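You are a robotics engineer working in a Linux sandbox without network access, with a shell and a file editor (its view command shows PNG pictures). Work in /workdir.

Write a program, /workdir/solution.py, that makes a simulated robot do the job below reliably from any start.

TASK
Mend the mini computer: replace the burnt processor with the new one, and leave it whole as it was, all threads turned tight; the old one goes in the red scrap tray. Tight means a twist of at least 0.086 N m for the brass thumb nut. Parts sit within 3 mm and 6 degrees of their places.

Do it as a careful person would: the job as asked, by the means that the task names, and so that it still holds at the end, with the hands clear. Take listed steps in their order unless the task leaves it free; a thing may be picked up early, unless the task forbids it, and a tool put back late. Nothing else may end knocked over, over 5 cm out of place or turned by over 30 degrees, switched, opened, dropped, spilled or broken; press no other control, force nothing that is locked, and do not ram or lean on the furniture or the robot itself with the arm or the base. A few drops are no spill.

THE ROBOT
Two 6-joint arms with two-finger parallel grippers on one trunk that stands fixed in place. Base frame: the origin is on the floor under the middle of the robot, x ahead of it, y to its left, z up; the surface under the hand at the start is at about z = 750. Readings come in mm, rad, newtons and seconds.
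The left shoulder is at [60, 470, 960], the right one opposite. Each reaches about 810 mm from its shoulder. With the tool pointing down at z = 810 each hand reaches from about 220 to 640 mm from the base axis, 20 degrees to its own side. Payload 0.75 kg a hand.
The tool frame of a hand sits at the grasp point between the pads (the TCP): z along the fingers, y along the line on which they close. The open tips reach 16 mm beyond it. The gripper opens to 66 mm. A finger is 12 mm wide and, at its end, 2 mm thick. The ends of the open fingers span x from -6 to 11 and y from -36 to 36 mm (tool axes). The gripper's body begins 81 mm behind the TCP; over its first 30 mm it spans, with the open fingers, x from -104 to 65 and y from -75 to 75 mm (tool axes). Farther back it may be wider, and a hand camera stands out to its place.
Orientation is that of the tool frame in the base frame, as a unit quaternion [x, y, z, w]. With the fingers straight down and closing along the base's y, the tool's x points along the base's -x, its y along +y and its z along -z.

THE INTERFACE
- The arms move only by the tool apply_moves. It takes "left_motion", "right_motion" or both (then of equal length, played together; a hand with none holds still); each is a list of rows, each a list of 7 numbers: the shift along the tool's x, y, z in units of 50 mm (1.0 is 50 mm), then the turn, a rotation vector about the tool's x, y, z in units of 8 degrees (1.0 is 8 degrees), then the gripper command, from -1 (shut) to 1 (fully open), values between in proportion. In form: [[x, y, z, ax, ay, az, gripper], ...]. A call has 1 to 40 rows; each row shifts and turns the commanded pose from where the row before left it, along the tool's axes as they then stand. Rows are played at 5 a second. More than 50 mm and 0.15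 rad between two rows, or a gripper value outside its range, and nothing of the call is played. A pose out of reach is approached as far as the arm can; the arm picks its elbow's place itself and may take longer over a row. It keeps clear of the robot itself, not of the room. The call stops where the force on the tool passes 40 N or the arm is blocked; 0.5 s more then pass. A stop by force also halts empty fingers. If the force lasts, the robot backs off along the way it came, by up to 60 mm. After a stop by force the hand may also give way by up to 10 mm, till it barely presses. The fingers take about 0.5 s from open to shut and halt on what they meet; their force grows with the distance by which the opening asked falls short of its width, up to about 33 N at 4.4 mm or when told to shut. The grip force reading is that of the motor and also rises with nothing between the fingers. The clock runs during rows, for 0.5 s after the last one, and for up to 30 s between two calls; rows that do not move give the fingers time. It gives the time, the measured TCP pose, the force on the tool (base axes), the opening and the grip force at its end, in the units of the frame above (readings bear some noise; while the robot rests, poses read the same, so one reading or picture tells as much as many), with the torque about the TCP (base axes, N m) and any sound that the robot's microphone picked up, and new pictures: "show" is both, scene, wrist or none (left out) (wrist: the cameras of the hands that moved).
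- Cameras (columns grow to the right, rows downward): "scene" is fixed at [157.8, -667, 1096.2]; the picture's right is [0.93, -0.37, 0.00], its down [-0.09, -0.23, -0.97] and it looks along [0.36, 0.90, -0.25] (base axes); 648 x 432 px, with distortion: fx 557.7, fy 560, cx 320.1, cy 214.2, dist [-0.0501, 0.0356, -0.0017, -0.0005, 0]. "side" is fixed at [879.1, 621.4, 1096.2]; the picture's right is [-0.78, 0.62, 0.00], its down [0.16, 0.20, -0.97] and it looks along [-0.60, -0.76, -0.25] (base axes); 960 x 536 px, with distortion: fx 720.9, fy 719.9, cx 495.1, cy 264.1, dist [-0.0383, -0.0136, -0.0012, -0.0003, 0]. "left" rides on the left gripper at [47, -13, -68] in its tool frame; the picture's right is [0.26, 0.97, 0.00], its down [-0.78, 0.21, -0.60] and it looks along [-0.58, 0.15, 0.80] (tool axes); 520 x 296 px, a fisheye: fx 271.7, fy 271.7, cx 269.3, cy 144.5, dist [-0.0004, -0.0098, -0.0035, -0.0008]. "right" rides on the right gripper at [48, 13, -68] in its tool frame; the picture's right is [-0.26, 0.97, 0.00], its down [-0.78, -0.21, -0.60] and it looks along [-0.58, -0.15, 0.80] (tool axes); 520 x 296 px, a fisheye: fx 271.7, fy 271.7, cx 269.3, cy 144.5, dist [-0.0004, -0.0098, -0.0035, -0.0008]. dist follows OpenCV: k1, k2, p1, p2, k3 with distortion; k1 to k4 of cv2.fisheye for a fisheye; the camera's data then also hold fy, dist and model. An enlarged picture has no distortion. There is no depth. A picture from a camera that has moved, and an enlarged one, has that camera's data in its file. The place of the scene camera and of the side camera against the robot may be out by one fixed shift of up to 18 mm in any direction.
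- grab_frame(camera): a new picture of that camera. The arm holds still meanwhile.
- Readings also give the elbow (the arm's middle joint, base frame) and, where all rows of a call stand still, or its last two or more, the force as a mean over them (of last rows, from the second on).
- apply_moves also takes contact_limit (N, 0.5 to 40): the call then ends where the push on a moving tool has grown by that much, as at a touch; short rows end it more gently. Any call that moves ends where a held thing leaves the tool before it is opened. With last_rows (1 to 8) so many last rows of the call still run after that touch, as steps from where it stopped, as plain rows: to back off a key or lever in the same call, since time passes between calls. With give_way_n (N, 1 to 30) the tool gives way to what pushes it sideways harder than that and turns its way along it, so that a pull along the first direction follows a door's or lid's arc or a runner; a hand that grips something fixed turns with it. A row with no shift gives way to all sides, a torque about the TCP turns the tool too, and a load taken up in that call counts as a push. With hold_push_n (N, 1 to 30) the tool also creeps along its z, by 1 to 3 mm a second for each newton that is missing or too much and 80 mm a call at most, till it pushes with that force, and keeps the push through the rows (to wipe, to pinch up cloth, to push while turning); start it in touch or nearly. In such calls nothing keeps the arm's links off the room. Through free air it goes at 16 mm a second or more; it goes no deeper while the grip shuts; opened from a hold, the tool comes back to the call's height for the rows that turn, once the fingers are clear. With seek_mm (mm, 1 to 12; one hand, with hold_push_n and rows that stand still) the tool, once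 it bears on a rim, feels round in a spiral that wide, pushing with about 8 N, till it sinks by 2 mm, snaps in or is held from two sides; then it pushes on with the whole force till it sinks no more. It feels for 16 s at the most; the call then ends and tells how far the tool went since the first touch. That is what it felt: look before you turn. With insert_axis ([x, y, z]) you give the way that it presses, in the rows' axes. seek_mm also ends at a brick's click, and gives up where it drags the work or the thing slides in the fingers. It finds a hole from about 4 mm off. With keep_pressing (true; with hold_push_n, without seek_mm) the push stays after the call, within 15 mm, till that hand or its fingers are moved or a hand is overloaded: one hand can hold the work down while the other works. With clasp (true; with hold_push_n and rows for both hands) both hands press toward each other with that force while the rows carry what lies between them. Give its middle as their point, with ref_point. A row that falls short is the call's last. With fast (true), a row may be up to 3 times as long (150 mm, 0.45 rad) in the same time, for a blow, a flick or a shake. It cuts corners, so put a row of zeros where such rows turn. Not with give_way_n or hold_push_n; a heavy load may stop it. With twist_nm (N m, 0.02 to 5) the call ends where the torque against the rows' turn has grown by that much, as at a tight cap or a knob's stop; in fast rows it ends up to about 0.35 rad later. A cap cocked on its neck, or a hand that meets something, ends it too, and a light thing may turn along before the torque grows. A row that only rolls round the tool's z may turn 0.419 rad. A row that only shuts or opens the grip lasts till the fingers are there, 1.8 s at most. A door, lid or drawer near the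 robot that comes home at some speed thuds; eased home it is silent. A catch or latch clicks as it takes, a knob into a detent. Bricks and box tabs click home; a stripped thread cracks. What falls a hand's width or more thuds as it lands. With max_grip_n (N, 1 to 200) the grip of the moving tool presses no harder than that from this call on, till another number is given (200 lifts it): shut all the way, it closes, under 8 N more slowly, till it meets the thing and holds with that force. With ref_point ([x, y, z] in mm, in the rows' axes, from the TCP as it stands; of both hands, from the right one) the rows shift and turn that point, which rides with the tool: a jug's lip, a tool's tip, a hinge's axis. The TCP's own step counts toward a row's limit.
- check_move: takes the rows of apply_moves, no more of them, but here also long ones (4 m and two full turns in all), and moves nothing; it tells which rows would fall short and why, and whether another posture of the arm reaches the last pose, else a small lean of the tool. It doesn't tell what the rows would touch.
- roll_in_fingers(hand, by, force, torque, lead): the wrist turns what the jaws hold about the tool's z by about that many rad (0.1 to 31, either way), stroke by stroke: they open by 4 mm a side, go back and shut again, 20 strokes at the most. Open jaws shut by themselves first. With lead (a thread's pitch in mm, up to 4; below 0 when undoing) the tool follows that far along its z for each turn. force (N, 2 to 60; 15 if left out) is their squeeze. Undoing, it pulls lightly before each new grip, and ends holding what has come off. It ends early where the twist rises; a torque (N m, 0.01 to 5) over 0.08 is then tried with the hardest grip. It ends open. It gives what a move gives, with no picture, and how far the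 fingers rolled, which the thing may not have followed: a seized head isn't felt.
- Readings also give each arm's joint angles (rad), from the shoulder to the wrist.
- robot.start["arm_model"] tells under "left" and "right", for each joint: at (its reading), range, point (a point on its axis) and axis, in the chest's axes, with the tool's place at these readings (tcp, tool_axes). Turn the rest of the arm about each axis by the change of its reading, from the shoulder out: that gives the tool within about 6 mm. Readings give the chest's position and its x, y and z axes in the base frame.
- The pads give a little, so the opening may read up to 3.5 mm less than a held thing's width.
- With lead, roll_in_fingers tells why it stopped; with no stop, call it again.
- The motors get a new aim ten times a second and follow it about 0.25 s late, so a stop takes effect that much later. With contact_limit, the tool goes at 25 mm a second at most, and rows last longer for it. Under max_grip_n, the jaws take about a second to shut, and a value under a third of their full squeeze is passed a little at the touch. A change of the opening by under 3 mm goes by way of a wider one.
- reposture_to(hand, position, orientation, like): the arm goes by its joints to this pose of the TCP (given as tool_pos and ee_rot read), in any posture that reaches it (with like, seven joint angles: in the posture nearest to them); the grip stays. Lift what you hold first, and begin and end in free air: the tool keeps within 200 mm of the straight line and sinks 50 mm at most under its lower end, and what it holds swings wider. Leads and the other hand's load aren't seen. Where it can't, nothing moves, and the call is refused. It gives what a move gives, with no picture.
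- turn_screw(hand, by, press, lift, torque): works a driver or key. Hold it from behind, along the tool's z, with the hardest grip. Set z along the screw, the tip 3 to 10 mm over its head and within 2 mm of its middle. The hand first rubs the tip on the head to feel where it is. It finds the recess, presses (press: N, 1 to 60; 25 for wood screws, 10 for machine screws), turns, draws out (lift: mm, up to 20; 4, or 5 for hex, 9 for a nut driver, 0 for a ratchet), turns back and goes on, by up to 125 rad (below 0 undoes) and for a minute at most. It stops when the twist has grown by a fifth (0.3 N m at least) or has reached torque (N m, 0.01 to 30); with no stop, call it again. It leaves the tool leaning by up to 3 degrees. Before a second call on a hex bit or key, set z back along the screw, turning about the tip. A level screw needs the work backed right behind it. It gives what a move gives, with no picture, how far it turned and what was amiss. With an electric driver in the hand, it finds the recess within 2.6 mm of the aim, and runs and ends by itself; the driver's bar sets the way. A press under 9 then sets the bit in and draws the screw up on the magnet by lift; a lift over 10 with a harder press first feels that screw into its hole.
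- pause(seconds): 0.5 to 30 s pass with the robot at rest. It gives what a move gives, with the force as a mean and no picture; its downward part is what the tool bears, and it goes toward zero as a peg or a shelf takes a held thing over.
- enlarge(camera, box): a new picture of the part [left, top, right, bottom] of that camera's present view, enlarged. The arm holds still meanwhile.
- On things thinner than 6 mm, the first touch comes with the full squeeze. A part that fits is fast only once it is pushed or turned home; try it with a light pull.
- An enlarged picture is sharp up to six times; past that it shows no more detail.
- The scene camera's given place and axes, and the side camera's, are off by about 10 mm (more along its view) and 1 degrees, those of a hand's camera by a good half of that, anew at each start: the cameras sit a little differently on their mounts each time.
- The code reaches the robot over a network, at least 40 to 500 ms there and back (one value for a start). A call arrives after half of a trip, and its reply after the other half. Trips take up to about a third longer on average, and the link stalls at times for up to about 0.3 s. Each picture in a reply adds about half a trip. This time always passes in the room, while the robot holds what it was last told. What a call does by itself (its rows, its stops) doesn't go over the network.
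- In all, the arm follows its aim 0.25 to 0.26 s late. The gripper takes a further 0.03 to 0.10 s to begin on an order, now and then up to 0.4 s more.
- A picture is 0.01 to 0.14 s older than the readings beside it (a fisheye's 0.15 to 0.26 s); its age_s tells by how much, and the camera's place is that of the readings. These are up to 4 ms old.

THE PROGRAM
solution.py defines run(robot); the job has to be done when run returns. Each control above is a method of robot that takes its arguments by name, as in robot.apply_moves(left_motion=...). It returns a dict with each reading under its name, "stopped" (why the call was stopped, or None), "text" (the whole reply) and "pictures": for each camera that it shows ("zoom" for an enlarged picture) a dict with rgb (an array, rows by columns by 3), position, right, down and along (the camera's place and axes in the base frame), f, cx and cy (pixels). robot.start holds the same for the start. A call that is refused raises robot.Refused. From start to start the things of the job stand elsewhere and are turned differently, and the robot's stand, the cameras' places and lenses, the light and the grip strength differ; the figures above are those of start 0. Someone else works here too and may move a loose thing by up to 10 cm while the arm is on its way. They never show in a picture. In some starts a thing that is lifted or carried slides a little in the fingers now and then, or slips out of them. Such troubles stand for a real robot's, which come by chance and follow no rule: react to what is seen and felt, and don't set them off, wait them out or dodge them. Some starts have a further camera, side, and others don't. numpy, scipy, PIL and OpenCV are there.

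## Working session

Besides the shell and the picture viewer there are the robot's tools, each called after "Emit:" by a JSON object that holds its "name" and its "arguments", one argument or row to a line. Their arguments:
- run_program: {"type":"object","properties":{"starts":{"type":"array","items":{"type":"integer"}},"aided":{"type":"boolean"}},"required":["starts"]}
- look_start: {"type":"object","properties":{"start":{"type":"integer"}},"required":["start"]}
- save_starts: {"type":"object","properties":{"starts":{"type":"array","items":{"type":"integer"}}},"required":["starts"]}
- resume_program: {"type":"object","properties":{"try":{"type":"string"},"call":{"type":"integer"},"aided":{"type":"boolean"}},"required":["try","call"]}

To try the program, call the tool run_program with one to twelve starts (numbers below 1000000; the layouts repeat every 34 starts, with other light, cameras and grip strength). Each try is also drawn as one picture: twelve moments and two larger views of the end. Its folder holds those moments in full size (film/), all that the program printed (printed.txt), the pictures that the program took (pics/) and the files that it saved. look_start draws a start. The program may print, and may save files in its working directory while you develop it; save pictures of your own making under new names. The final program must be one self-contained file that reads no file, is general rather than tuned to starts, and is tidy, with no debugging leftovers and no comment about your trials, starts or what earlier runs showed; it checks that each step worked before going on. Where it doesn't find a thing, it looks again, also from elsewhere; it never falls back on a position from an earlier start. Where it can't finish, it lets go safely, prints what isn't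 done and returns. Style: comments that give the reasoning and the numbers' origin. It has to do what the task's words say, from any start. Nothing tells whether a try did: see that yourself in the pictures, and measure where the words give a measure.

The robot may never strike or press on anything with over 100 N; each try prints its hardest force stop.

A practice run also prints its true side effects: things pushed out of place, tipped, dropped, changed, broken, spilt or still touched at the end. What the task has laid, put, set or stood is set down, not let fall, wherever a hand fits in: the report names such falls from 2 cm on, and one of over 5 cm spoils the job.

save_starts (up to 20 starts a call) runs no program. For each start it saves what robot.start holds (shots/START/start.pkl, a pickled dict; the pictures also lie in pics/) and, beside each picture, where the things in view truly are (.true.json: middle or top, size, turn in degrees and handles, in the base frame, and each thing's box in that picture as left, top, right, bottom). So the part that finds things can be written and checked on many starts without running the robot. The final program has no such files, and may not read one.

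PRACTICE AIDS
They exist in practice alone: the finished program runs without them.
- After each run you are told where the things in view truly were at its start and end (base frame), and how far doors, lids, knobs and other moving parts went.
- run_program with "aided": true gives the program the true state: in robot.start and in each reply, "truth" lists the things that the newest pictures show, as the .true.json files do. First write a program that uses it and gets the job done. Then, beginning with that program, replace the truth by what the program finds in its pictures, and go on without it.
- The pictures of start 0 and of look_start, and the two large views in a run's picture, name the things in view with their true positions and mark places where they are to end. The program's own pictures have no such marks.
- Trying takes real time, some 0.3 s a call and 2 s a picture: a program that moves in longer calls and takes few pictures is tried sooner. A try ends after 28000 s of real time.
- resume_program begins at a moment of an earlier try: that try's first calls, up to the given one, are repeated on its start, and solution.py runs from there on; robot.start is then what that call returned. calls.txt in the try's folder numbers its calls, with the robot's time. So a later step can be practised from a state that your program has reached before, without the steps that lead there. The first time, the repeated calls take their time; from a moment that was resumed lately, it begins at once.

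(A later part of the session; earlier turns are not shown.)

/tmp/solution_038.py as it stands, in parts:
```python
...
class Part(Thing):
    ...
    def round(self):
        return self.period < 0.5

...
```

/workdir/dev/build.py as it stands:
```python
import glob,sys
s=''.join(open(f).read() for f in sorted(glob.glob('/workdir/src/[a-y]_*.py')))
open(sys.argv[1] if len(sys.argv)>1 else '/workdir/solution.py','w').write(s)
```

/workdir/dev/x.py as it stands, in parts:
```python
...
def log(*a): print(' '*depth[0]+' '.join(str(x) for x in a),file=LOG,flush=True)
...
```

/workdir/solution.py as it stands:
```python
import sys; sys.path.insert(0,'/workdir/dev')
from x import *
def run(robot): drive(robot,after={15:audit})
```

Emit:
{"name": "run_program", "arguments": {
  "starts": [320,321,322,323,324,325,326,327,328,329,330,331],
  "aided": true
}}

```text
start 320: the program ran to its end; ended at 1183 s after 727 calls; force stops 0; side effects: none; picture: runs/039_start320/film.png
truly, at the start (base frame, mm): opened mini computer middle [470.0, 63.0, 787.0], turned -106.0 degrees; new processor middle [412.0, 211.0, 764.0], turned -94.0 degrees; finned heat sink middle [470.0, 63.0, 786.0], turned -106.0 degrees; blue clamp bar middle [470.0, 63.0, 800.0], turned -106.0 degrees; brass thumb nut middle [483.0, 107.0, 809.0], turned -106.0 degrees; brass thumb nut middle [457.0, 19.0, 809.0], turned -106.0 degrees; fan bracket middle [470.0, 63.0, 814.0], turned -106.0 degrees; red scrap tray top [465.0, -160.0, 754.0], turned -90.0 degrees; red scrap tray middle [465.0, -160.0, 761.0], turned -90.0 degrees; chip rest middle [412.0, 211.0, 756.0], turned -94.0 degrees; kitchen scale tare button middle [634.0, -190.0, 769.0], slid to -0.0 (shut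 0.0, open 2.0); kitchen scale middle [720.0, -135.0, 759.0], turned -90.0 degrees; microfibre cloth middle [663.0, 138.0, 753.0]
truly, at the end (base frame, mm): opened mini computer middle [467.0, 66.0, 787.0], turned -100.0 degrees; new processor middle [467.0, 66.0, 773.0], turned -100.0 degrees; finned heat sink middle [466.0, 66.0, 786.0], turned -101.0 degrees; blue clamp bar middle [466.0, 66.0, 800.0], turned -100.0 degrees; brass thumb nut middle [475.0, 111.0, 809.0], turned -91.0 degrees; brass thumb nut middle [459.0, 20.0, 809.0], turned -34.0 degrees; fan bracket middle [467.0, 66.0, 814.0], turned -100.0 degrees; burnt processor middle [464.0, -157.0, 756.0], turned -53.0 degrees; red scrap tray top [465.0, -158.0, 754.0], turned -90.0 degrees; chip rest middle [412.0, 211.0, 756.0], turned -94.0 degrees; red scrap tray middle [465.0, -158.0, 761.0], turned -90.0 degrees; laptop bottom cover middle [660.0, 443.0, 752.0], turned -95.0 degrees; kitchen scale tare button middle [634.0, -190.0, 769.0], slid to -0.0 (shut 0.0, open 2.0)
truly, parts that move: kitchen scale tare button slides from 0 (shut) to 2 (open) mm: -0 at the start, -0 to -0 on the way, -0 at the end; fume fan switch slides from 0 (shut) to 12 (open) mm: 0 at the start, 0 to 0 on the way, 0 at the end
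done
sim 1183.3 pics 189 real 1348 cpu 89 MB 333

start 321: the program ran to its end; ended at 1221 s after 802 calls; force stops 0; side effects: none; picture: runs/039_start321/film.png
truly, at the start (base frame, mm): opened mini computer middle [475.0, -61.0, 787.0], turned -96.0 degrees; new processor middle [414.0, 175.0, 764.0], turned -121.0 degrees; finned heat sink middle [475.0, -61.0, 786.0], turned -96.0 degrees; blue clamp bar middle [475.0, -61.0, 800.0], turned -96.0 degrees; fan bracket middle [475.0, -61.0, 814.0], turned -96.0 degrees; red scrap tray top [515.0, -260.0, 754.0], turned -90.0 degrees; red scrap tray middle [515.0, -260.0, 761.0], turned -90.0 degrees; chip rest middle [414.0, 175.0, 756.0], turned -121.0 degrees; kitchen scale tare button middle [684.0, -290.0, 769.0], slid to -0.0 (shut 0.0, open 2.0)
truly, at the end (base frame, mm): opened mini computer middle [478.0, -58.0, 787.0], turned -96.0 degrees; new processor middle [478.0, -58.0, 773.0], turned -96.0 degrees; finned heat sink middle [477.0, -58.0, 786.0], turned -97.0 degrees; blue clamp bar middle [477.0, -58.0, 800.0], turned -97.0 degrees; fan bracket middle [478.0, -58.0, 814.0], turned -96.0 degrees; burnt processor middle [514.0, -254.0, 756.0], turned -64.0 degrees; red scrap tray top [513.0, -254.0, 754.0], turned -90.0 degrees; red scrap tray middle [513.0, -254.0, 761.0], turned -90.0 degrees; chip rest middle [414.0, 176.0, 756.0], turned -120.0 degrees
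truly, parts that move: kitchen scale tare button slides from 0 (shut) to 2 (open) mm: -0 at the start, -0 to -0 on the way, -0 at the end; tools drawer slides from 0 (shut) to 380 (open) mm: 0 at the start, 0 to 0 on the way, 0 at the end; orange screwdriver's swivel cap turns from 0 (shut) to 360 (open) degrees: 0 at the start, 0 to 0 on the way, 0 at the end
done
sim 1221.1 pics 208 real 1457 cpu 89 MB 310

start 322: the program ran to its end; ended at 1013 s after 752 calls; force stops 1, the hardest at 40 N; side effects: none; picture: runs/039_start322/film.png
truly, at the start (base frame, mm): opened mini computer middle [426.0, 27.0, 787.0], turned -85.0 degrees; new processor middle [377.0, 222.0, 764.0], turned -60.0 degrees; finned heat sink middle [426.0, 27.0, 786.0], turned -85.0 degrees; blue clamp bar middle [426.0, 27.0, 800.0], turned -85.0 degrees; fan bracket middle [426.0, 27.0, 814.0], turned -85.0 degrees; red scrap tray top [465.0, -160.0, 754.0], turned -90.0 degrees; red scrap tray middle [465.0, -160.0, 761.0], turned -90.0 degrees; chip rest middle [377.0, 222.0, 756.0], turned -60.0 degrees; kitchen scale tare button middle [634.0, -190.0, 769.0], slid to -0.0 (shut 0.0, open 2.0); kitchen scale middle [720.0, -135.0, 759.0], turned -90.0 degrees; microfibre cloth middle [663.0, 138.0, 753.0]
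truly, at the end (base frame, mm): opened mini computer middle [421.0, 30.0, 787.0], turned -89.0 degrees; new processor middle [420.0, 30.0, 773.0], turned -89.0 degrees; finned heat sink middle [420.0, 30.0, 786.0], turned -90.0 degrees; blue clamp bar middle [420.0, 30.0, 800.0], turned -89.0 degrees; fan bracket middle [421.0, 30.0, 814.0], turned -89.0 degrees; burnt processor middle [468.0, -161.0, 756.0], turned -143.0 degrees; red scrap tray top [469.0, -164.0, 754.0], turned -90.0 degrees; chip rest middle [377.0, 222.0, 756.0], turned -60.0 degrees; red scrap tray middle [469.0, -164.0, 761.0], turned -90.0 degrees; laptop bottom cover middle [660.0, 443.0, 752.0], turned -95.0 degrees; kitchen scale tare button middle [634.0, -190.0, 769.0], slid to -0.0 (shut 0.0, open 2.0)
truly, parts that move: kitchen scale tare button slides from 0 (shut) to 2 (open) mm: -0 at the start, -0 to -0 on the way, -0 at the end; tools drawer slides from 0 (shut) to 380 (open) mm: 0 at the start, 0 to 0 on the way, 0 at the end; cables drawer slides from 0 (shut) to 380 (open) mm: 0 at the start, 0 to 0 on the way, 0 at the end; fume fan switch slides from 0 (shut) to 12 (open) mm: 0 at the start, 0 to 0 on the way, 0 at the end
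done
sim 1013.4 pics 183 real 1240 cpu 84 MB 240

start 323: the program ran to its end; ended at 1042 s after 744 calls; force stops 0; side effects: none; picture: runs/039_start323/film.png
truly, at the start (base frame, mm): opened mini computer middle [468.0, -84.0, 787.0], turned -108.0 degrees; new processor middle [384.0, 156.0, 764.0], turned -120.0 degrees; finned heat sink middle [468.0, -84.0, 786.0], turned -108.0 degrees; blue clamp bar middle [468.0, -84.0, 800.0], turned -108.0 degrees; fan bracket middle [468.0, -84.0, 814.0], turned -108.0 degrees; red scrap tray top [465.0, -260.0, 754.0], turned -90.0 degrees; chip rest middle [384.0, 156.0, 756.0], turned -120.0 degrees; red scrap tray middle [465.0, -260.0, 761.0], turned -90.0 degrees; kitchen scale tare button middle [634.0, -290.0, 769.0], slid to -0.0 (shut 0.0, open 2.0); microfibre cloth middle [663.0, 38.0, 753.0]; kitchen scale middle [720.0, -235.0, 759.0], turned -90.0 degrees
truly, at the end (base frame, mm): opened mini computer middle [471.0, -84.0, 787.0], turned -103.0 degrees; new processor middle [470.0, -84.0, 773.0], turned -103.0 degrees; finned heat sink middle [470.0, -84.0, 786.0], turned -103.0 degrees; blue clamp bar middle [470.0, -84.0, 800.0], turned -104.0 degrees; fan bracket middle [471.0, -84.0, 814.0], turned -103.0 degrees; burnt processor middle [469.0, -262.0, 756.0], turned -62.0 degrees; red scrap tray top [471.0, -264.0, 754.0], turned -90.0 degrees; red scrap tray middle [471.0, -264.0, 761.0], turned -90.0 degrees; chip rest middle [385.0, 154.0, 756.0], turned -119.0 degrees; kitchen scale tare button middle [634.0, -290.0, 769.0], slid to -0.0 (shut 0.0, open 2.0); laptop bottom cover middle [660.0, 343.0, 752.0], turned -95.0 degrees
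truly, parts that move: kitchen scale tare button slides from 0 (shut) to 2 (open) mm: -0 at the start, -0 to -0 on the way, -0 at the end; tools drawer slides from 0 (shut) to 380 (open) mm: 0 at the start, 0 to 0 on the way, 0 at the end; cables drawer slides from 0 (shut) to 380 (open) mm: 0 at the start, 0 to 0 on the way, 0 at the end; fume fan switch slides from 0 (shut) to 12 (open) mm: 0 at the start, 0 to 0 on the way, 0 at the end
done
sim 1041.8 pics 191 real 1304 cpu 81 MB 251

start 324: the program ran to its end; ended at 1080 s after 737 calls; force stops 0; side effects: none; picture: runs/039_start324/film.png
truly, at the start (base frame, mm): opened mini computer middle [505.0, 96.0, 787.0], turned -123.0 degrees; new processor middle [488.0, 270.0, 764.0], turned -109.0 degrees; finned heat sink middle [505.0, 96.0, 786.0], turned -123.0 degrees; blue clamp bar middle [505.0, 96.0, 800.0], turned -123.0 degrees; brass thumb nut middle [530.0, 135.0, 809.0], turned -123.0 degrees; fan bracket middle [505.0, 96.0, 814.0], turned -123.0 degrees; red scrap tray top [515.0, -110.0, 754.0], turned -90.0 degrees; red scrap tray middle [515.0, -110.0, 761.0], turned -90.0 degrees; chip rest middle [488.0, 270.0, 756.0], turned -109.0 degrees; kitchen scale tare button middle [684.0, -140.0, 769.0], slid to -0.0 (shut 0.0, open 2.0)
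truly, at the end (base frame, mm): opened mini computer middle [516.0, 103.0, 787.0], turned -125.0 degrees; new processor middle [516.0, 104.0, 773.0], turned -126.0 degrees; finned heat sink middle [516.0, 103.0, 786.0], turned -126.0 degrees; blue clamp bar middle [516.0, 104.0, 800.0], turned -126.0 degrees; brass thumb nut middle [543.0, 141.0, 809.0], turned -58.0 degrees; fan bracket middle [516.0, 103.0, 814.0], turned -125.0 degrees; burnt processor middle [518.0, -112.0, 756.0], turned 129.0 degrees; red scrap tray top [520.0, -114.0, 754.0], turned -90.0 degrees; chip rest middle [488.0, 270.0, 756.0], turned -109.0 degrees
truly, parts that move: kitchen scale tare button slides from 0 (shut) to 2 (open) mm: -0 at the start, -0 to -0 on the way, -0 at the end; tools drawer slides from 0 (shut) to 380 (open) mm: 0 at the start, 0 to 0 on the way, 0 at the end; cables drawer slides from 0 (shut) to 380 (open) mm: 0 at the start, 0 to 0 on the way, 0 at the end; drives drawer slides from 0 (shut) to 380 (open) mm: 0 at the start, 0 to 0 on the way, 0 at the end
done
sim 1080.4 pics 191 real 1308 cpu 80 MB 242

start 325: the program ran to its end; ended at 1189 s after 861 calls; force stops 0; side effects: none; picture: runs/039_start325/film.png
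truly, at the start (base frame, mm): opened mini computer middle [505.0, -80.0, 787.0], turned -58.0 degrees; new processor middle [492.0, 168.0, 764.0], turned -55.0 degrees; finned heat sink middle [505.0, -80.0, 786.0], turned -58.0 degrees; blue clamp bar middle [505.0, -80.0, 800.0], turned -58.0 degrees; fan bracket middle [505.0, -80.0, 814.0], turned -58.0 degrees; red scrap tray top [515.0, -260.0, 754.0], turned -90.0 degrees; chip rest middle [492.0, 168.0, 756.0], turned -55.0 degrees; red scrap tray middle [515.0, -260.0, 761.0], turned -90.0 degrees; kitchen scale tare button middle [684.0, -290.0, 769.0], slid to -0.0 (shut 0.0, open 2.0); microfibre cloth middle [713.0, 38.0, 753.0]
truly, at the end (base frame, mm): opened mini computer middle [508.0, -76.0, 787.0], turned -58.0 degrees; new processor middle [508.0, -77.0, 773.0], turned -57.0 degrees; finned heat sink middle [508.0, -77.0, 786.0], turned -58.0 degrees; blue clamp bar middle [508.0, -77.0, 800.0], turned -58.0 degrees; brass thumb nut middle [484.0, -38.0, 809.0], turned 94.0 degrees; brass thumb nut middle [533.0, -115.0, 809.0], turned -68.0 degrees; fan bracket middle [508.0, -76.0, 814.0], turned -57.0 degrees; burnt processor middle [516.0, -258.0, 756.0], turned -155.0 degrees; red scrap tray top [514.0, -259.0, 754.0], turned -90.0 degrees; red scrap tray middle [514.0, -259.0, 761.0], turned -90.0 degrees; chip rest middle [492.0, 171.0, 756.0], turned -55.0 degrees; kitchen scale tare button middle [684.0, -290.0, 769.0], slid to -0.0 (shut 0.0, open 2.0)
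truly, parts that move: kitchen scale tare button slides from 0 (shut) to 2 (open) mm: -0 at the start, -0 to -0 on the way, -0 at the end; tools drawer slides from 0 (shut) to 380 (open) mm: 0 at the start, 0 to 0 on the way, 0 at the end; cables drawer slides from 0 (shut) to 380 (open) mm: 0 at the start, 0 to 0 on the way, 0 at the end; drives drawer slides from 0 (shut) to 380 (open) mm: 0 at the start, 0 to 0 on the way, 0 at the end; orange screwdriver's swivel cap turns from 0 (shut) to 360 (open) degrees: 0 at the start, 0 to 0 on the way, 0 at the end
done
sim 1188.9 pics 217 real 1498 cpu 90 MB 254

start 326: the program ran to its end; ended at 1271 s after 733 calls; force stops 0; side effects: none; picture: runs/039_start326/film.png
truly, at the start (base frame, mm): opened mini computer middle [479.0, 132.0, 787.0], turned -138.0 degrees; new processor middle [431.0, 337.0, 764.0], turned -118.0 degrees; finned heat sink middle [479.0, 132.0, 786.0], turned -138.0 degrees; blue clamp bar middle [479.0, 132.0, 800.0], turned -138.0 degrees; fan bracket middle [479.0, 132.0, 814.0], turned -138.0 degrees; red scrap tray top [515.0, -110.0, 754.0], turned -90.0 degrees; red scrap tray middle [515.0, -110.0, 761.0], turned -90.0 degrees; chip rest middle [431.0, 337.0, 756.0], turned -118.0 degrees; kitchen scale tare button middle [684.0, -140.0, 769.0], slid to -0.0 (shut 0.0, open 2.0); microfibre cloth middle [713.0, 188.0, 753.0]; laptop bottom cover middle [710.0, 493.0, 752.0], turned -95.0 degrees
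truly, at the end (base frame, mm): opened mini computer middle [475.0, 125.0, 787.0], turned -138.0 degrees; new processor middle [475.0, 125.0, 773.0], turned -138.0 degrees; finned heat sink middle [475.0, 125.0, 786.0], turned -138.0 degrees; blue clamp bar middle [474.0, 126.0, 800.0], turned -138.0 degrees; fan bracket middle [475.0, 125.0, 814.0], turned -138.0 degrees; burnt processor middle [516.0, -107.0, 756.0], turned 128.0 degrees; red scrap tray top [515.0, -109.0, 754.0], turned -90.0 degrees; chip rest middle [431.0, 337.0, 756.0], turned -118.0 degrees
truly, parts that move: kitchen scale tare button slides from 0 (shut) to 2 (open) mm: -0 at the start, -0 to -0 on the way, -0 at the end; tools drawer slides from 0 (shut) to 380 (open) mm: 0 at the start, 0 to 0 on the way, 0 at the end; cables drawer slides from 0 (shut) to 380 (open) mm: 0 at the start, 0 to 0 on the way, 0 at the end; drives drawer slides from 0 (shut) to 380 (open) mm: 0 at the start, 0 to 0 on the way, 0 at the end; fume fan switch slides from 0 (shut) to 12 (open) mm: 0 at the start, 0 to 0 on the way, 0 at the end
done
sim 1271.0 pics 181 real 1422 cpu 75 MB 233

start 327: the program ran to its end; ended at 930 s after 672 calls; force stops 0; side effects: none; picture: runs/039_start327/film.png
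truly, at the start (base frame, mm): opened mini computer middle [444.0, 108.0, 787.0], turned -101.0 degrees; new processor middle [422.0, 342.0, 764.0], turned -102.0 degrees; finned heat sink middle [444.0, 108.0, 786.0], turned -101.0 degrees; blue clamp bar middle [444.0, 108.0, 800.0], turned -101.0 degrees; fan bracket middle [444.0, 108.0, 814.0], turned -101.0 degrees; red scrap tray top [465.0, -110.0, 754.0], turned -90.0 degrees; red scrap tray middle [465.0, -110.0, 761.0], turned -90.0 degrees; chip rest middle [422.0, 342.0, 756.0], turned -102.0 degrees; kitchen scale tare button middle [634.0, -140.0, 769.0], slid to -0.0 (shut 0.0, open 2.0); tools drawer middle [494.0, 60.0, 587.0], slid to 0.0 (shut 0.0, open 380.0); kitchen scale middle [720.0, -85.0, 759.0], turned -90.0 degrees; microfibre cloth middle [663.0, 188.0, 753.0]
truly, at the end (base frame, mm): opened mini computer middle [441.0, 107.0, 787.0], turned -103.0 degrees; new processor middle [441.0, 107.0, 773.0], turned -102.0 degrees; finned heat sink middle [440.0, 107.0, 786.0], turned -102.0 degrees; blue clamp bar middle [440.0, 107.0, 800.0], turned -103.0 degrees; fan bracket middle [441.0, 107.0, 814.0], turned -102.0 degrees; burnt processor middle [465.0, -108.0, 756.0], turned -49.0 degrees; red scrap tray top [465.0, -110.0, 754.0], turned -90.0 degrees; chip rest middle [422.0, 342.0, 756.0], turned -102.0 degrees; red scrap tray middle [465.0, -110.0, 761.0], turned -90.0 degrees; laptop bottom cover middle [660.0, 493.0, 752.0], turned -95.0 degrees
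truly, parts that move: kitchen scale tare button slides from 0 (shut) to 2 (open) mm: -0 at the start, -0 to -0 on the way, -0 at the end; tools drawer slides from 0 (shut) to 380 (open) mm: 0 at the start, 0 to 0 on the way, 0 at the end; cables drawer slides from 0 (shut) to 380 (open) mm: 0 at the start, 0 to 0 on the way, 0 at the end; fume fan rotor turns from 0 (shut) to 360 (open) degrees: -0 at the start, -0 to -0 on the way, -0 at the end
done
sim 930.3 pics 180 real 1163 cpu 76 MB 234

start 328: the program ran to its end; ended at 1179 s after 753 calls; force stops 0; side effects: none; picture: runs/039_start328/film.png
truly, at the start (base frame, mm): opened mini computer middle [465.0, 97.0, 787.0], turned -65.0 degrees; new processor middle [449.0, 253.0, 764.0], turned -93.0 degrees; finned heat sink middle [465.0, 97.0, 786.0], turned -65.0 degrees; blue clamp bar middle [465.0, 97.0, 800.0], turned -65.0 degrees; brass thumb nut middle [445.0, 138.0, 809.0], turned -65.0 degrees; brass thumb nut middle [484.0, 55.0, 809.0], turned -65.0 degrees; fan bracket middle [465.0, 97.0, 814.0], turned -65.0 degrees; red scrap tray top [515.0, -110.0, 754.0], turned -90.0 degrees; chip rest middle [449.0, 253.0, 756.0], turned -93.0 degrees; red scrap tray middle [515.0, -110.0, 761.0], turned -90.0 degrees; kitchen scale tare button middle [684.0, -140.0, 769.0], slid to -0.0 (shut 0.0, open 2.0)
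truly, at the end (base frame, mm): opened mini computer middle [461.0, 86.0, 787.0], turned -61.0 degrees; new processor middle [461.0, 85.0, 773.0], turned -61.0 degrees; finned heat sink middle [461.0, 85.0, 786.0], turned -61.0 degrees; blue clamp bar middle [460.0, 85.0, 800.0], turned -61.0 degrees; brass thumb nut middle [439.0, 126.0, 809.0], turned -121.0 degrees; brass thumb nut middle [483.0, 45.0, 809.0], turned 1.0 degrees; fan bracket middle [461.0, 86.0, 814.0], turned -61.0 degrees; burnt processor middle [514.0, -106.0, 756.0], turned -51.0 degrees; red scrap tray top [513.0, -106.0, 754.0], turned -90.0 degrees; chip rest middle [449.0, 253.0, 756.0], turned -93.0 degrees
truly, parts that move: kitchen scale tare button slides from 0 (shut) to 2 (open) mm: -0 at the start, -0 to -0 on the way, -0 at the end; drives drawer slides from 0 (shut) to 380 (open) mm: 0 at the start, 0 to 0 on the way, 0 at the end; fume fan rotor turns from 0 (shut) to 360 (open) degrees: -0 at the start, -0 to -0 on the way, -0 at the end
done
sim 1178.8 pics 195 real 1442 cpu 90 MB 329

start 329: the program ran to its end; ended at 991 s after 671 calls; force stops 0; side effects: none; picture: runs/039_start329/film.png
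truly, at the start (base frame, mm): opened mini computer middle [484.0, 129.0, 787.0], turned -61.0 degrees; new processor middle [420.0, 314.0, 764.0], turned -119.0 degrees; finned heat sink middle [484.0, 129.0, 786.0], turned -61.0 degrees; blue clamp bar middle [484.0, 129.0, 800.0], turned -61.0 degrees; brass thumb nut middle [462.0, 169.0, 809.0], turned -61.0 degrees; fan bracket middle [484.0, 129.0, 814.0], turned -61.0 degrees; red scrap tray top [515.0, -110.0, 754.0], turned -90.0 degrees; chip rest middle [420.0, 314.0, 756.0], turned -119.0 degrees; red scrap tray middle [515.0, -110.0, 761.0], turned -90.0 degrees; laptop bottom cover middle [710.0, 493.0, 752.0], turned -95.0 degrees; kitchen scale tare button middle [684.0, -140.0, 769.0], slid to -0.0 (shut 0.0, open 2.0); microfibre cloth middle [713.0, 188.0, 753.0]
truly, at the end (base frame, mm): opened mini computer middle [478.0, 134.0, 787.0], turned -59.0 degrees; new processor middle [478.0, 133.0, 773.0], turned -59.0 degrees; finned heat sink middle [478.0, 133.0, 786.0], turned -60.0 degrees; blue clamp bar middle [478.0, 133.0, 800.0], turned -60.0 degrees; brass thumb nut middle [455.0, 173.0, 809.0], turned -48.0 degrees; fan bracket middle [478.0, 134.0, 814.0], turned -59.0 degrees; burnt processor middle [514.0, -104.0, 756.0], turned -51.0 degrees; red scrap tray top [513.0, -106.0, 754.0], turned -90.0 degrees; chip rest middle [420.0, 314.0, 756.0], turned -120.0 degrees
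truly, parts that move: kitchen scale tare button slides from 0 (shut) to 2 (open) mm: -0 at the start, -0 to -0 on the way, -0 at the end; tools drawer slides from 0 (shut) to 380 (open) mm: 0 at the start, 0 to 0 on the way, 0 at the end; cables drawer slides from 0 (shut) to 380 (open) mm: 0 at the start, 0 to 0 on the way, 0 at the end; drives drawer slides from 0 (shut) to 380 (open) mm: 0 at the start, 0 to 0 on the way, 0 at the end
done
sim 991.4 pics 169 real 1186 cpu 65 MB 233

start 330: the program ran to its end; ended at 1053 s after 744 calls; force stops 0; side effects: none; picture: runs/039_start330/film.png
truly, at the start (base frame, mm): opened mini computer middle [393.0, 19.0, 787.0], turned -101.0 degrees; new processor middle [411.0, 213.0, 764.0], turned -105.0 degrees; finned heat sink middle [393.0, 19.0, 786.0], turned -101.0 degrees; blue clamp bar middle [393.0, 19.0, 800.0], turned -101.0 degrees; fan bracket middle [393.0, 19.0, 814.0], turned -101.0 degrees; red scrap tray top [415.0, -210.0, 754.0], turned -90.0 degrees; red scrap tray middle [415.0, -210.0, 761.0], turned -90.0 degrees; chip rest middle [411.0, 213.0, 756.0], turned -105.0 degrees; kitchen scale tare button middle [584.0, -240.0, 769.0], slid to -0.0 (shut 0.0, open 2.0); kitchen scale middle [670.0, -185.0, 759.0], turned -90.0 degrees; microfibre cloth middle [613.0, 88.0, 753.0]
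truly, at the end (base frame, mm): opened mini computer middle [391.0, 22.0, 787.0], turned -100.0 degrees; new processor middle [391.0, 22.0, 773.0], turned -101.0 degrees; finned heat sink middle [391.0, 22.0, 786.0], turned -101.0 degrees; blue clamp bar middle [391.0, 23.0, 800.0], turned -101.0 degrees; fan bracket middle [391.0, 22.0, 814.0], turned -100.0 degrees; burnt processor middle [413.0, -205.0, 756.0], turned 125.0 degrees; red scrap tray top [412.0, -206.0, 754.0], turned -90.0 degrees; red scrap tray middle [412.0, -206.0, 761.0], turned -90.0 degrees; chip rest middle [411.0, 213.0, 756.0], turned -105.0 degrees; kitchen scale tare button middle [584.0, -240.0, 769.0], slid to -0.0 (shut 0.0, open 2.0); laptop bottom cover middle [610.0, 393.0, 752.0], turned -95.0 degrees
truly, parts that move: kitchen scale tare button slides from 0 (shut) to 2 (open) mm: -0 at the start, -0 to -0 on the way, -0 at the end; fume fan switch slides from 0 (shut) to 12 (open) mm: 0 at the start, 0 to 0 on the way, 0 at the end
done
sim 1052.7 pics 195 real 1286 cpu 94 MB 244

start 331: the program ran to its end; ended at 1177 s after 783 calls; force stops 0; side effects: none; picture: runs/039_start331/film.png
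truly, at the start (base frame, mm): opened mini computer middle [400.0, -73.0, 787.0], turned -115.0 degrees; new processor middle [398.0, 119.0, 764.0], turned -75.0 degrees; finned heat sink middle [400.0, -73.0, 786.0], turned -115.0 degrees; blue clamp bar middle [400.0, -73.0, 800.0], turned -115.0 degrees; fan bracket middle [400.0, -73.0, 814.0], turned -115.0 degrees; red scrap tray top [415.0, -260.0, 754.0], turned -90.0 degrees; red scrap tray middle [415.0, -260.0, 761.0], turned -90.0 degrees; kitchen scale tare button middle [584.0, -290.0, 769.0], slid to -0.0 (shut 0.0, open 2.0); chip rest middle [398.0, 119.0, 756.0], turned -75.0 degrees; kitchen scale middle [670.0, -235.0, 759.0], turned -90.0 degrees
truly, at the end (base frame, mm): opened mini computer middle [400.0, -69.0, 787.0], turned -116.0 degrees; new processor middle [400.0, -70.0, 773.0], turned -116.0 degrees; finned heat sink middle [400.0, -69.0, 786.0], turned -116.0 degrees; blue clamp bar middle [400.0, -69.0, 800.0], turned -117.0 degrees; fan bracket middle [400.0, -69.0, 814.0], turned -116.0 degrees; burnt processor middle [415.0, -256.0, 756.0], turned -61.0 degrees; red scrap tray top [412.0, -255.0, 754.0], turned -90.0 degrees; red scrap tray middle [412.0, -255.0, 761.0], turned -90.0 degrees; kitchen scale tare button middle [584.0, -290.0, 769.0], slid to -0.0 (shut 0.0, open 2.0); laptop bottom cover middle [610.0, 343.0, 752.0], turned -95.0 degrees; chip rest middle [398.0, 122.0, 756.0], turned -75.0 degrees
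truly, parts that move: kitchen scale tare button slides from 0 (shut) to 2 (open) mm: -0 at the start, -0 to -0 on the way, -0 at the end; drives drawer slides from 0 (shut) to 380 (open) mm: 0 at the start, 0 to 0 on the way, 0 at the end
done
sim 1176.6 pics 190 real 1443 cpu 82 MB 252
```

```bash
cd /workdir; cp solution.py /tmp/driver_audit.py; python dev/build.py; cmp solution.py /tmp/solution_038.py && echo "solution.py = run 038 build"
cat > /tmp/au.py <<'E'
import glob,re,sys,json,numpy as np
np.set_printoptions(linewidth=200,suppress=True)
allr=[]
for R in sorted(glob.glob('/workdir/runs/%s_start*'%sys.argv[1])):
    for l in open(R+'/log.txt'):
        if 'AUDIT failed' in l: print(R[-3:],l.strip())
        elif 'AUDIT' in l:
            d=json.loads(l.split('AUDIT ',1)[1]); b=np.array(d['base']); r=np.array(d['rows']); allr.append((b,r))
            print(R[-3:],d['nut'],'base lag %.0f tq %.2f'%(b[2:,1].mean()*1e3,b[2:,2].mean()),'net tq',((r[:,2]-b[2:,2].mean())*100).round().astype(int),'net lag',((r[:,1]-b[2:,1].mean())*1e3).round().astype(int)[[2,5,8,11]],'wrist %.2f'%(r[-1,0]+.95),'yaw',d['yaw'])
x=np.concatenate([r[:,1]-b[2:,1].mean() for b,r in allr]); y=np.concatenate([r[:,2]-b[2:,2].mean() for b,r in allr])
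print(np.polyfit(x,y,1),np.corrcoef(x,y)[0,1])
E
python /tmp/au.py 039; grep -c "PRINT" runs/039_start*/log.txt; grep "PRINT" runs/039_start*/log.txt | cut -c1-200
```

```text
solution.py = run 038 build
320 0 base lag 40 tq -0.02 net tq [-20 -19 -23 -22 -12 -16 -18 -15 -17 -10  -8  -7] net lag [29 25 16  5] wrist 0.43 yaw [14.0, 9.0]
320 1 base lag 41 tq -0.04 net tq [-16 -14 -17 -16 -17 -14 -16 -13 -23 -15 -20 -11] net lag [17 20 23 13] wrist 0.43 yaw [80.0, 66.0]
321 0 base lag 33 tq 0.02 net tq [-11 -10 -16 -12  -5  -4 -12 -14 -18 -34 -36 -41] net lag [18  7 19 38] wrist 0.41 yaw [168.0, 164.0]
321 1 base lag 34 tq -0.05 net tq [ -8 -15  -7  -9   0  -2   4   2  -7 -11 -15 -26] net lag [14 12 15 30] wrist 0.42 yaw [50.0, 46.0]
322 0 base lag 21 tq -0.07 net tq [ -5 -26 -12 -18 -18 -14 -20  -6 -14   8   4  11] net lag [22 18 17  6] wrist 0.45 yaw [-5.0, -8.0]
322 1 base lag 20 tq -0.03 net tq [-13 -14 -14 -18 -21 -18 -14 -13 -17 -24 -19 -21] net lag [19 20 20 27] wrist 0.43 yaw [97.0, 78.0]
323 0 base lag 36 tq 0.00 net tq [ -9 -19 -18 -14 -14 -14  -8  -6  -4  -7  -9 -11] net lag [26 17  8 16] wrist 0.43 yaw [19.0, 17.0]
323 1 base lag 42 tq -0.04 net tq [-10 -21 -15 -10  -9  -9  -7  -7  -4  -7  -9 -11] net lag [15  9  7 19] wrist 0.42 yaw [87.0, 83.0]
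324 0 base lag 31 tq -0.02 net tq [ -8 -12  -6  -6  -6 -12 -16 -26 -26 -22 -30 -26] net lag [ 6 16 28 35] wrist 0.41 yaw [76.0, 68.0]
324 1 base lag 34 tq -0.04 net tq [ -9  -7   5   3  -2  -2 -13 -12 -23 -33 -26 -33] net lag [ 4 12 26 34] wrist 0.41 yaw [30.0, 28.0]
325 0 base lag 16 tq -0.03 net tq [ -4 -10 -15 -17 -27 -29 -34 -25 -29 -31 -25 -24] net lag [10 28 34 26] wrist 0.44 yaw [155.0, 151.0]
325 1 base lag 18 tq 0.01 net tq [-15 -20 -17 -16 -16  -9 -18 -21 -26 -27 -32 -33] net lag [12  7 19 32] wrist 0.43 yaw [-7.0, -11.0]
326 0 base lag 28 tq -0.04 net tq [-17 -11 -16 -14  -7  -5  -4  -4  -9 -16 -22 -22] net lag [18 11 14 29] wrist 0.42 yaw [33.0, 30.0]
326 1 base lag 30 tq -0.04 net tq [ -4  -4   1  -2   2  -6  -4 -12 -20 -20 -24 -24] net lag [14  9 24 27] wrist 0.42 yaw [28.0, 27.0]
327 0 base lag 18 tq -0.03 net tq [-20 -15 -26 -32 -30 -32 -22 -27 -18 -26 -12 -26] net lag [21 33 17 20] wrist 0.44 yaw [-23.0, -28.0]
327 1 base lag 22 tq -0.06 net tq [-11  -7 -19  -7 -11 -13 -13  -9 -25 -23 -20 -21] net lag [21 20 27 28] wrist 0.43 yaw [119.0, 101.0]
328 0 base lag 19 tq 0.00 net tq [ -7 -18 -22 -24 -37 -21 -22 -33 -26 -34 -28 -19] net lag [22 25 26 19] wrist 0.44 yaw [-53.0, -59.0]
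328 1 base lag 22 tq -0.04 net tq [-20 -15 -16 -12 -10  -6 -10  -1 -10 -10 -12 -10] net lag [14  8  2 21] wrist 0.44 yaw [66.0, 62.0]
329 0 base lag 37 tq -0.02 net tq [ -9 -13  -7  -6 -14 -20 -28 -31 -34 -35 -30 -33] net lag [13 28 34 34] wrist 0.41 yaw [15.0, 11.0]
329 1 base lag 34 tq -0.03 net tq [-11 -22  -8 -12  -2  -8 -16  -8 -25 -16 -24 -30] net lag [12  8 20 32] wrist 0.41 yaw [41.0, 36.0]
330 0 base lag 32 tq 0.02 net tq [-23 -17 -18 -11  -9 -14 -21 -28 -30 -27 -33 -27] net lag [14 15 22 27] wrist 0.42 yaw [-11.0, -14.0]
330 1 base lag 32 tq -0.03 net tq [-16 -11 -10  -8  -5   2  -2  -5 -11 -20 -22 -22] net lag [11 -2 13 23] wrist 0.42 yaw [13.0, 11.0]
331 0 base lag 35 tq -0.01 net tq [-19  -6 -15  -6 -14 -11 -20 -21 -33 -27 -27 -22] net lag [ 9 12 29 20] wrist 0.42 yaw [-40.0, -43.0]
331 1 base lag 28 tq 0.02 net tq [-27 -33 -26 -25 -24 -25 -16 -10 -17  -9  -7  -2] net lag [23 19 12  3] wrist 0.45 yaw [49.0, 45.0]
[-9.37706766  0.01336464] -0.8583104028392233
runs/039_start320/log.txt:1
runs/039_start321/log.txt:1
runs/039_start322/log.txt:0
runs/039_start323/log.txt:0
runs/039_start324/log.txt:1
runs/039_start325/log.txt:1
runs/039_start326/log.txt:0
runs/039_start327/log.txt:0
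runs/039_start328/log.txt:2
runs/039_start329/log.txt:0
runs/039_start330/log.txt:1
runs/039_start331/log.txt:0
runs/039_start320/log.txt: PRINT Setback: the right arm was stopped: stopped in row 6 (right hand): the held thing left the tool; the commanded pose is now the measured one.
runs/039_start321/log.txt: PRINT Setback: a thumb nut isn't seen where it should be.
runs/039_start324/log.txt: PRINT Setback: something is in the way of the left hand.
runs/039_start325/log.txt: PRINT Setback: a thumb nut isn't seen where it should be.
runs/039_start328/log.txt: PRINT Setback: the left arm was stopped: stopped in row 10 (left hand): the held thing left the tool; the commanded pose is now the measured one.
runs/039_start328/log.txt: PRINT Setback: something is in the way of the left hand.
runs/039_start330/log.txt: PRINT Setback: the left arm can't reach [ 291. -116.  777.].
```

```bash
cd /workdir; for s in 330 324 328; do echo "=== $s"; grep -n "PRINT" runs/039_start$s/log.txt | tail -1 | cut -d: -f1 | while read n; do sed -n "$((n-14)),$((n+1))p" runs/039_start$s/log.txt | cut -c1-190; done; done
```

```text
=== 330
   657 move [498.6 201.9 775.3]@-21 err [ 1.2  0.8 -0.4] [-0.4 -0.2  0.1] F [-11.7, 7.1, 4.1]
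   658 fit burnt processor 0.84/248  [-0.2  0.6  0.4] [-0.2 -0.1  0.1]  0.2s
   661 grip 0 -> 36.3 31.1 moved [1.6 1.  0.3]
   662 move [502.3 202.8 778.7]@-22 err [ 0.1 -2.1 -3.7] [-0.1 -0.3 -0. ] F [1.7, 0.0, -7.9] gap 36.3
   663 fit burnt processor 0.76/211  [ 0.4  0.  -0.3] [ 0.1 -0.5  0.4] hand [ -5.    0.  -15.6] [0.1 0.  0.4] 0.1s
  > 663 t920 set_down L burnt processor hand_over
   > 663 t920 hand_over L burnt processor
   < hand_over [ 288.  -116.   749.8]@-83
   TRUE burnt processor [504. 211. 761.] -> [ 304. -116.  780.] -174.0 19
   664 move [ 287.2 -117.6  798.1]@-83 err [ 5.  -6.  -1.6] [ 0.2 -0.8 -0.8] F [0.7, -3.9, 3.8] gap 36.3
   665 fit burnt processor 0.71/212  [-0.1 -0.1 -2.5] [ 0.2 -4.6  0.1] hand [ -5.1  -0.1 -18.1] [ 0.2 -4.6  0.1] 0.1s
   666 move [ 287.3 -118.5  779.4]@-83 err [5.6 4.5 0.5] [ 1.5 -0.2 -0. ] F [-10.3, 25.3, 1.8] gap 36.3
   TROUBLE the left arm can't reach [ 291. -116.  777.]
  TROUBLE the left arm can't reach [ 291. -116.  777.]
 PRINT Setback: the left arm can't reach [ 291. -116.  777.].
 > 666 t926 recover burnt processor
=== 324
  151 move [451.2  69.9 823.6]@161 err [ 1.8 -0.   2.8] [-0.1 -0.2  0.1] F [14.7, -13.6, -2.4]
  152 move [451.2  69.9 823.6]@161 err [ 0.6  0.6 -1.5] [0.1 0.1 0.1] F [-0.4, 0.0, 3.8]
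  153 grip 0 -> 16.8 33.4 moved [ 0.1 -0.3 -0.5]
  154 roll -2.70 {} -> -2.697 [0.25, 0.36, -0.02] gap 16.6
  155 grip 28 -> 27.8 0.1 moved [ 0.3  0.2 -0.5]
  TRUE opened mini computer [469. 113. 787.] -> [486.  86. 787.] -141.0 0
  TRUE finned heat sink [469. 113. 786.] -> [486.  86. 786.] -142.0 0
  TRUE blue clamp bar [469. 113. 800.] -> [486.  84. 800.] -141.0 0
  156 roll 2.70 {} -> 2.693 [0.33, 0.17, 0.02] gap 27.3
  157 fit computer 0.23/336 BAD [-0.3  8.7 -1.4] [-1.4  1.  -2.6] at [483.  104.8 748. ]@-124 0.2s
  157 fit computer 0.83/345  [14.2 28.4  0.6] [ -0.   -0.3 -19.5] at [492.2  82.1 750.3]@-141 0.8s
  157 fit nut1 0.85/60  [ 0.4 -0.   0.5] [ 0.2 -0.1 -0. ]  SEAT [0.2 0.4 1.3] tilt 0.2 yaw 0.0 0.1s
  158 move [456.1  53.1 825. ]@162 err [10.7 14.7 -3.5] [1.2 0.4 1.3] F [-16.0, 21.9, -1.5]
  TROUBLE something is in the way of the left hand
 PRINT Setback: something is in the way of the left hand.
 > 158 t255 recover nut1
=== 328
  482 fit nut1 0.88/90  [ 0.  -0.1 -0. ] [ 0.  -0.2 -0. ] hand [ -1.5   0.1 -18.9] [  -0.9   -0.1 -180. ] SEAT [-0.3  0.5 15. ] tilt 0.2 yaw 0.0 0.1s
  483 move [415.4  71.9 830.3]@-48 err [-0.3  0.4 -1.7] [0.1 0.1 0.1] F [1.7, -0.6, 4.2] gap 16.7
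  484 fit computer 0.91/427  [-0.1 -0.2 -0.7] [-0.2  0.4 -0. ] at [402.6 118.  749.6]@-76 0.2s
  484 fit nut1 0.89/91  [ 0.  -0.1  0.1] [-0.   0.1  0. ] hand [ -1.5   0.1 -18.8] [  0.8  -0.  180. ] SEAT [-0.4  0.   7.6] tilt 0.0 yaw 0.0 0.1s
  485 move [415.2  71.9 822.2]@-48 err [ 0.6 -0.3  3.9] [-0.2 -0.2  0.1] F [-10.2, 10.9, 8.2] gap 16.7
  486 fit computer 0.91/422  [0.7 0.5 0.9] [-0.2  0.3  0.1] at [403.3 117.5 750.5]@-76 0.2s
  486 fit nut1 0.89/90  [ 0.1 -0.   0.1] [ 0.  0. -0.] hand [ -1.6   0.  -18.6] [  -0.7   -0.1 -180. ] SEAT [-0.1 -0.1  4.3] tilt 0.1 yaw 0.0 0.1s
 487 grip 28 -> 28.1 0.0 moved [-1.9  2.2 -9.6]
 > 487 t766 screw_down L nut1 2
  488 roll -2.70 {} -> -2.676 [0.09, 0.27, -0.33] gap 28.1
  489 fit computer 0.86/606  [ 8.6 -2.4 -0. ] [ 0.2 -0.3  0.3] at [403.  108.5 750.4]@-75 0.5s
  489 fit nut1 0.82/131  [-0.7 -0.2  0.5] [ 0.3  0.1 -0. ]  SEAT [0.4 0.4 4.8] tilt 0.3 yaw 0.0 0.1s
  490 move [414.9  64.1 829. ]@107 err [16.4 16.3  1. ] [ 0.7 -0.2  1.9] F [-1.4, 9.6, -6.0]
  TROUBLE something is in the way of the left hand
 PRINT Setback: something is in the way of the left hand.
 > 490 t771 recover nut1
```

```bash
cd /workdir; for s in 321 325; do echo "=== $s"; grep -n "PRINT" runs/039_start$s/log.txt | tail -1 | cut -d: -f1 | while read n; do sed -n "$((n-16)),$((n+22))p" runs/039_start$s/log.txt | cut -c1-170; done; done
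```

```text
=== 321
 485 move [417.5 135.2 822.3]@163 err [3.  1.3 0.7] [ 0.4 -0.6  1.2] F [1.1, -0.3, 4.2]
 486 move [417.5 135.2 822.3]@163 err [-0.1  0.1  0.4] [ 0.1 -0.   0.6] F [11.1, -10.9, -5.5]
 487 grip 0 -> 16.7 33.3 moved [-0.   0.9 -0.4]
 488 roll -1.30 {} -> -1.318 [-0.11, -0.34, -0.13] gap 16.5
 489 grip 28 -> 28.1 0.0 moved [-3.8 -4.1  0. ]
 490 move [413.9 136.5 845.2]@31 err [-0.8  0.7 -0.2] [0.2 0.2 0.5] F [1.3, -0.5, -8.0]
 491 fit computer 0.88/427  [-3.7 -3.1 -0.7] [0.  0.2 3.5] at [412.8  92.7 749.7]@-92 0.2s
 491 fit nut0 0.85/124  [-0.8  0.3  0.8] [-0.3  0.7 -0. ]  SEAT [-0.5  0.3 -0.5] tilt 0.7 yaw 0.0 0.1s
< attempt True
=== step 13 put in a thumb nut call 491 t 758.6
> 491 t759 attempt put_in nut1
 > 491 t759 take L nut1
  492 move [432.9 297.2 799.1]@-25 err [-5.4 -0.1 -1.5] [-0.3 -0.  -0.2] F [1.1, -0.4, 5.3]
  493 fit nut1 0.19/142 BAD [ 6.1 -5.  -0.7] [ 0.4  0.3 -0. ]  0.1s
  493 fit nut1 0.37/138 BAD [13.3 -2.   2.3] [ 2.5  2.4 -0. ]  0.1s
  TROUBLE a thumb nut isn't seen where it should be
 PRINT Setback: a thumb nut isn't seen where it should be.
 > 493 t764 recover nut1
  495 move [427.4 297.4 817.6]@-25 err [ 2.2 -0.8  1.3] [-0.3 -0.5 -0. ] F [1.0, -1.0, -7.9]
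  > 495 t767 refind L computer
   496 move [374.9 107.1 937.9]@-47 err [ 2.  -4.1 -0.8] [ 0.1 -0.2 -0.1] F [-9.8, 11.6, -2.4]
   497 grip 66.0 -> 66.2 0.0 moved [0. 0. 0.]
   498 fit computer 0.91/1168  [ 0.  -0.2 -0.1] [0.1 0.1 0.1] at [412.7  92.7 749.6]@-92 0.3s
  > 498 t770 refind L nut1
   499 move [418.4 294.5 834.5]@-25 err [-5.5  0.7  3.6] [-0.5 -0.   0.4] F [11.5, -4.7, -3.4]
   500 fit nut1 0.35/141 BAD [ 3.5  7.9 -2.1] [0.  0.4 0. ]  0.1s
   500 fit nut1 0.46/140 BAD [11.5 16.8 13.8] [1.3 2.5 0. ]  0.1s
   501 move [422.4 287.  834.5]@10 err [-0.4  0.3 -3.3] [ 0.2  0.1 -0.1] F [-8.8, 4.5, 0.9]
   502 fit nut1 0.27/143 BAD [ 4.8 -1.8  0.9] [ 0.1 -0.1 -0. ]  0.1s
   502 fit nut1 0.42/142 BAD [13.2  0.9 11.1] [-6.8 -0.1  0. ]  0.1s
   > 502 t775 seek L nut1
    503 move [418.5 362.4 927.1]@-95 err [-0.5 -1.1  3.2] [-0.8 -0.9  0.3] F [11.5, -3.1, -2.8]
    504 fit computer 0.87/1377  [0.2 1.2 0.7] [-0.  -0.2 -0. ] at [413.9  92.4 750.3]@-92 0.2s
    505 move [413.4 284.4 939.1]@-25 err [ 2.1  0.5 -4.6] [ 0.1  0.8 -0.3] F [-11.0, 5.3, -2.4]
    506 fit computer 0.92/174  [0.3 0.3 0.2] [ 0.  -0.4 -0. ] at [413.   92.4 749.8]@-92 0.2s
    507 move [401.5 238.  927.1]@45 err [ 3.2 -2.7  4.4] [-0.2 -0.8  0.1] F [12.0, -8.5, 0.2]
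    508 fit computer 0.00/0 BAD [0. 0. 0.] [0. 0. 0.] at [412.7  92.7 749.6]@-92 0.0s
    > 508 t789 examine L nut1
     509 move [467.3 243.3 832. ]@93 err [ 0.2  2.3 -1.5] [ 0.1  0.1 -0. ] F [1.8, -1.8, 4.4]
=== 325
  207 roll 2.70 {} -> 2.698 [-0.18, -0.28, 0.01] gap 27.6
  208 fit computer 0.81/439  [-1.  -0.5 -0.6] [ 0.1 -0.2  0.2] at [414.8  88.9 748.9]@-83 0.2s
  208 fit nut1 0.90/125  [ 0.5  0.5 -1. ] [-0.  -0.2  0. ]  SEAT [ 0.3  0.1 -0.3] tilt 0.2 yaw 0.0 0.1s
  209 move [418.4  44.  822.2]@156 err [ 0.8  2.7 -1.7] [ 0.6 -0.1  0.1] F [16.0, -19.1, -3.7]
  210 move [418.4  44.  822.2]@156 err [ 2.4 -0.7  1.4] [-0.4 -0.6  0.2] F [7.2, -7.8, -5.4]
  211 move [418.4  44.  822.2]@156 err [0.9 0.5 1.4] [ 0.1 -0.1 -0. ] F [-13.5, 15.5, 0.9]
  212 move [418.4  44.  822.2]@156 err [-0.4  0.2 -1.1] [ 0.  -0.1  0.5] F [-0.2, 1.2, 2.1]
  213 grip 0 -> 16.8 31.6 moved [0. 0. 0.]
  214 roll -2.70 {} -> -2.690 [0.09, -0.04, -0.05] gap 16.2
  215 grip 28 -> 28.2 0.0 moved [ 0.4 -1.9 -1.1]
  216 roll 2.70 {} -> 2.583 [0.29, 0.58, 1.16] gap 29.2
  217 fit computer 0.29/302 BAD [ 1.3 -3.7  2.5] [-0.9 -0.  -6.8] at [411.3  87.2 751.3]@-90 0.2s
  217 fit computer 0.37/321 BAD [ 8.4 12.7 -2.8] [  0.8  -1.7 -25.7] at [428.3  82.1 746.1]@-109 1.0s
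  217 fit nut1 0.31/134 BAD [ 3.3  0.1 -1.9] [-0.3  0.6 -0. ]  SEAT [ 3.6  0.2 -2.2] tilt 0.7 yaw 0.0 0.1s
  217 fit nut1 0.83/140  [ 4.5 -4.1  1.6] [ 0.4 -0.1 -0. ]  SEAT [ 4.8 -3.9  1.3] tilt 0.4 yaw 0.0 0.5s
  TROUBLE a thumb nut isn't seen where it should be
 PRINT Setback: a thumb nut isn't seen where it should be.
 > 217 t340 recover nut1
  219 move [403.8  36.8 838.3]@161 err [ 3.8  3.6 -0.7] [ 0.6 -0.9 -5.9] F [0.8, -1.9, -7.1]
  > 219 t345 refind L computer
   220 move [375.6 109.3 919. ]@-47 err [1.2 1.4 1.4] [-0.2 -0.3 -0.3] F [11.1, -13.0, -1.4]
   221 grip 66.0 -> 65.8 0.1 moved [-0.1  0.7 -0.6]
   222 fit computer 0.26/1253 BAD [-9.9  3.7 -0.3] [ 1.9  1.9 -6.6] at [417.3  99.2 748.6]@-90 0.7s
   222 fit computer 0.28/1166 BAD [17.9 13.9 -5.1] [  1.6  -2.3 -22.6] at [430.7  72.8 743.8]@-106 1.1s
   223 move [371.   83.7 919. ]@-13 err [ 0.5 -0.8 -0. ] [-0.1 -0.3  0.2] F [-7.4, 9.8, -1.4]
   224 fit computer 0.25/1220 BAD [-1.6  3.3 -3. ] [ 4.   0.8 -2.4] at [417.8  91.  745.8]@-86 0.7s
   224 fit computer 0.35/1116 BAD [ 1.7 19.5  5.2] [ 10.9  11.3 -21.7] at [434.3  89.6 754.1]@-105 1.1s
   > 224 t355 find L computer
    225 move [ 358.6  104.7 1017.6]@-47 err [ 1.  -0.7  1. ] [-0.2 -0.1 -0.3] F [0.4, 0.2, -5.9]
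    > 226 t360 hunt L View computer [414.76  88.93] 280 1.00
     search [('[434.8  78.9 749.5]@60', 0.69)] 0.2s
     227 fit computer 0.87/1265  [-2.4  1.3  0.1] [ 0.1 -0.   5.3] at [437.1  80.4 749.6]@-115 0.7s
     227 fit computer 0.70/1266  [ 2.5 -1.4  0.1] [-0.2 -0.1  5.3] at [437.2  80.4 749.6]@65 0.7s
    < hunt True
  > 227 t360 refind L nut1
   228 move [400.6  40.6 873.1]@-51 err [-1.5  1.6 -0.8] [ 0.6  0.3 -0.3] F [1.3, -2.8, 4.1]
   229 fit computer 0.85/715  [ 0.2 -0.8 -0.4] [ 0.  -0.1 -0.1] at [436.3  80.5 749.2]@-115 0.2s
   229 fit nut1 0.86/127  [-4.6  4.3 -0.8] [ 0.3 -0.8 -0. ]  SEAT [0.2 0.4 0.5] tilt 0.8 yaw 0.0 0.0s
 > 229 t364 unscrew L nut1
```

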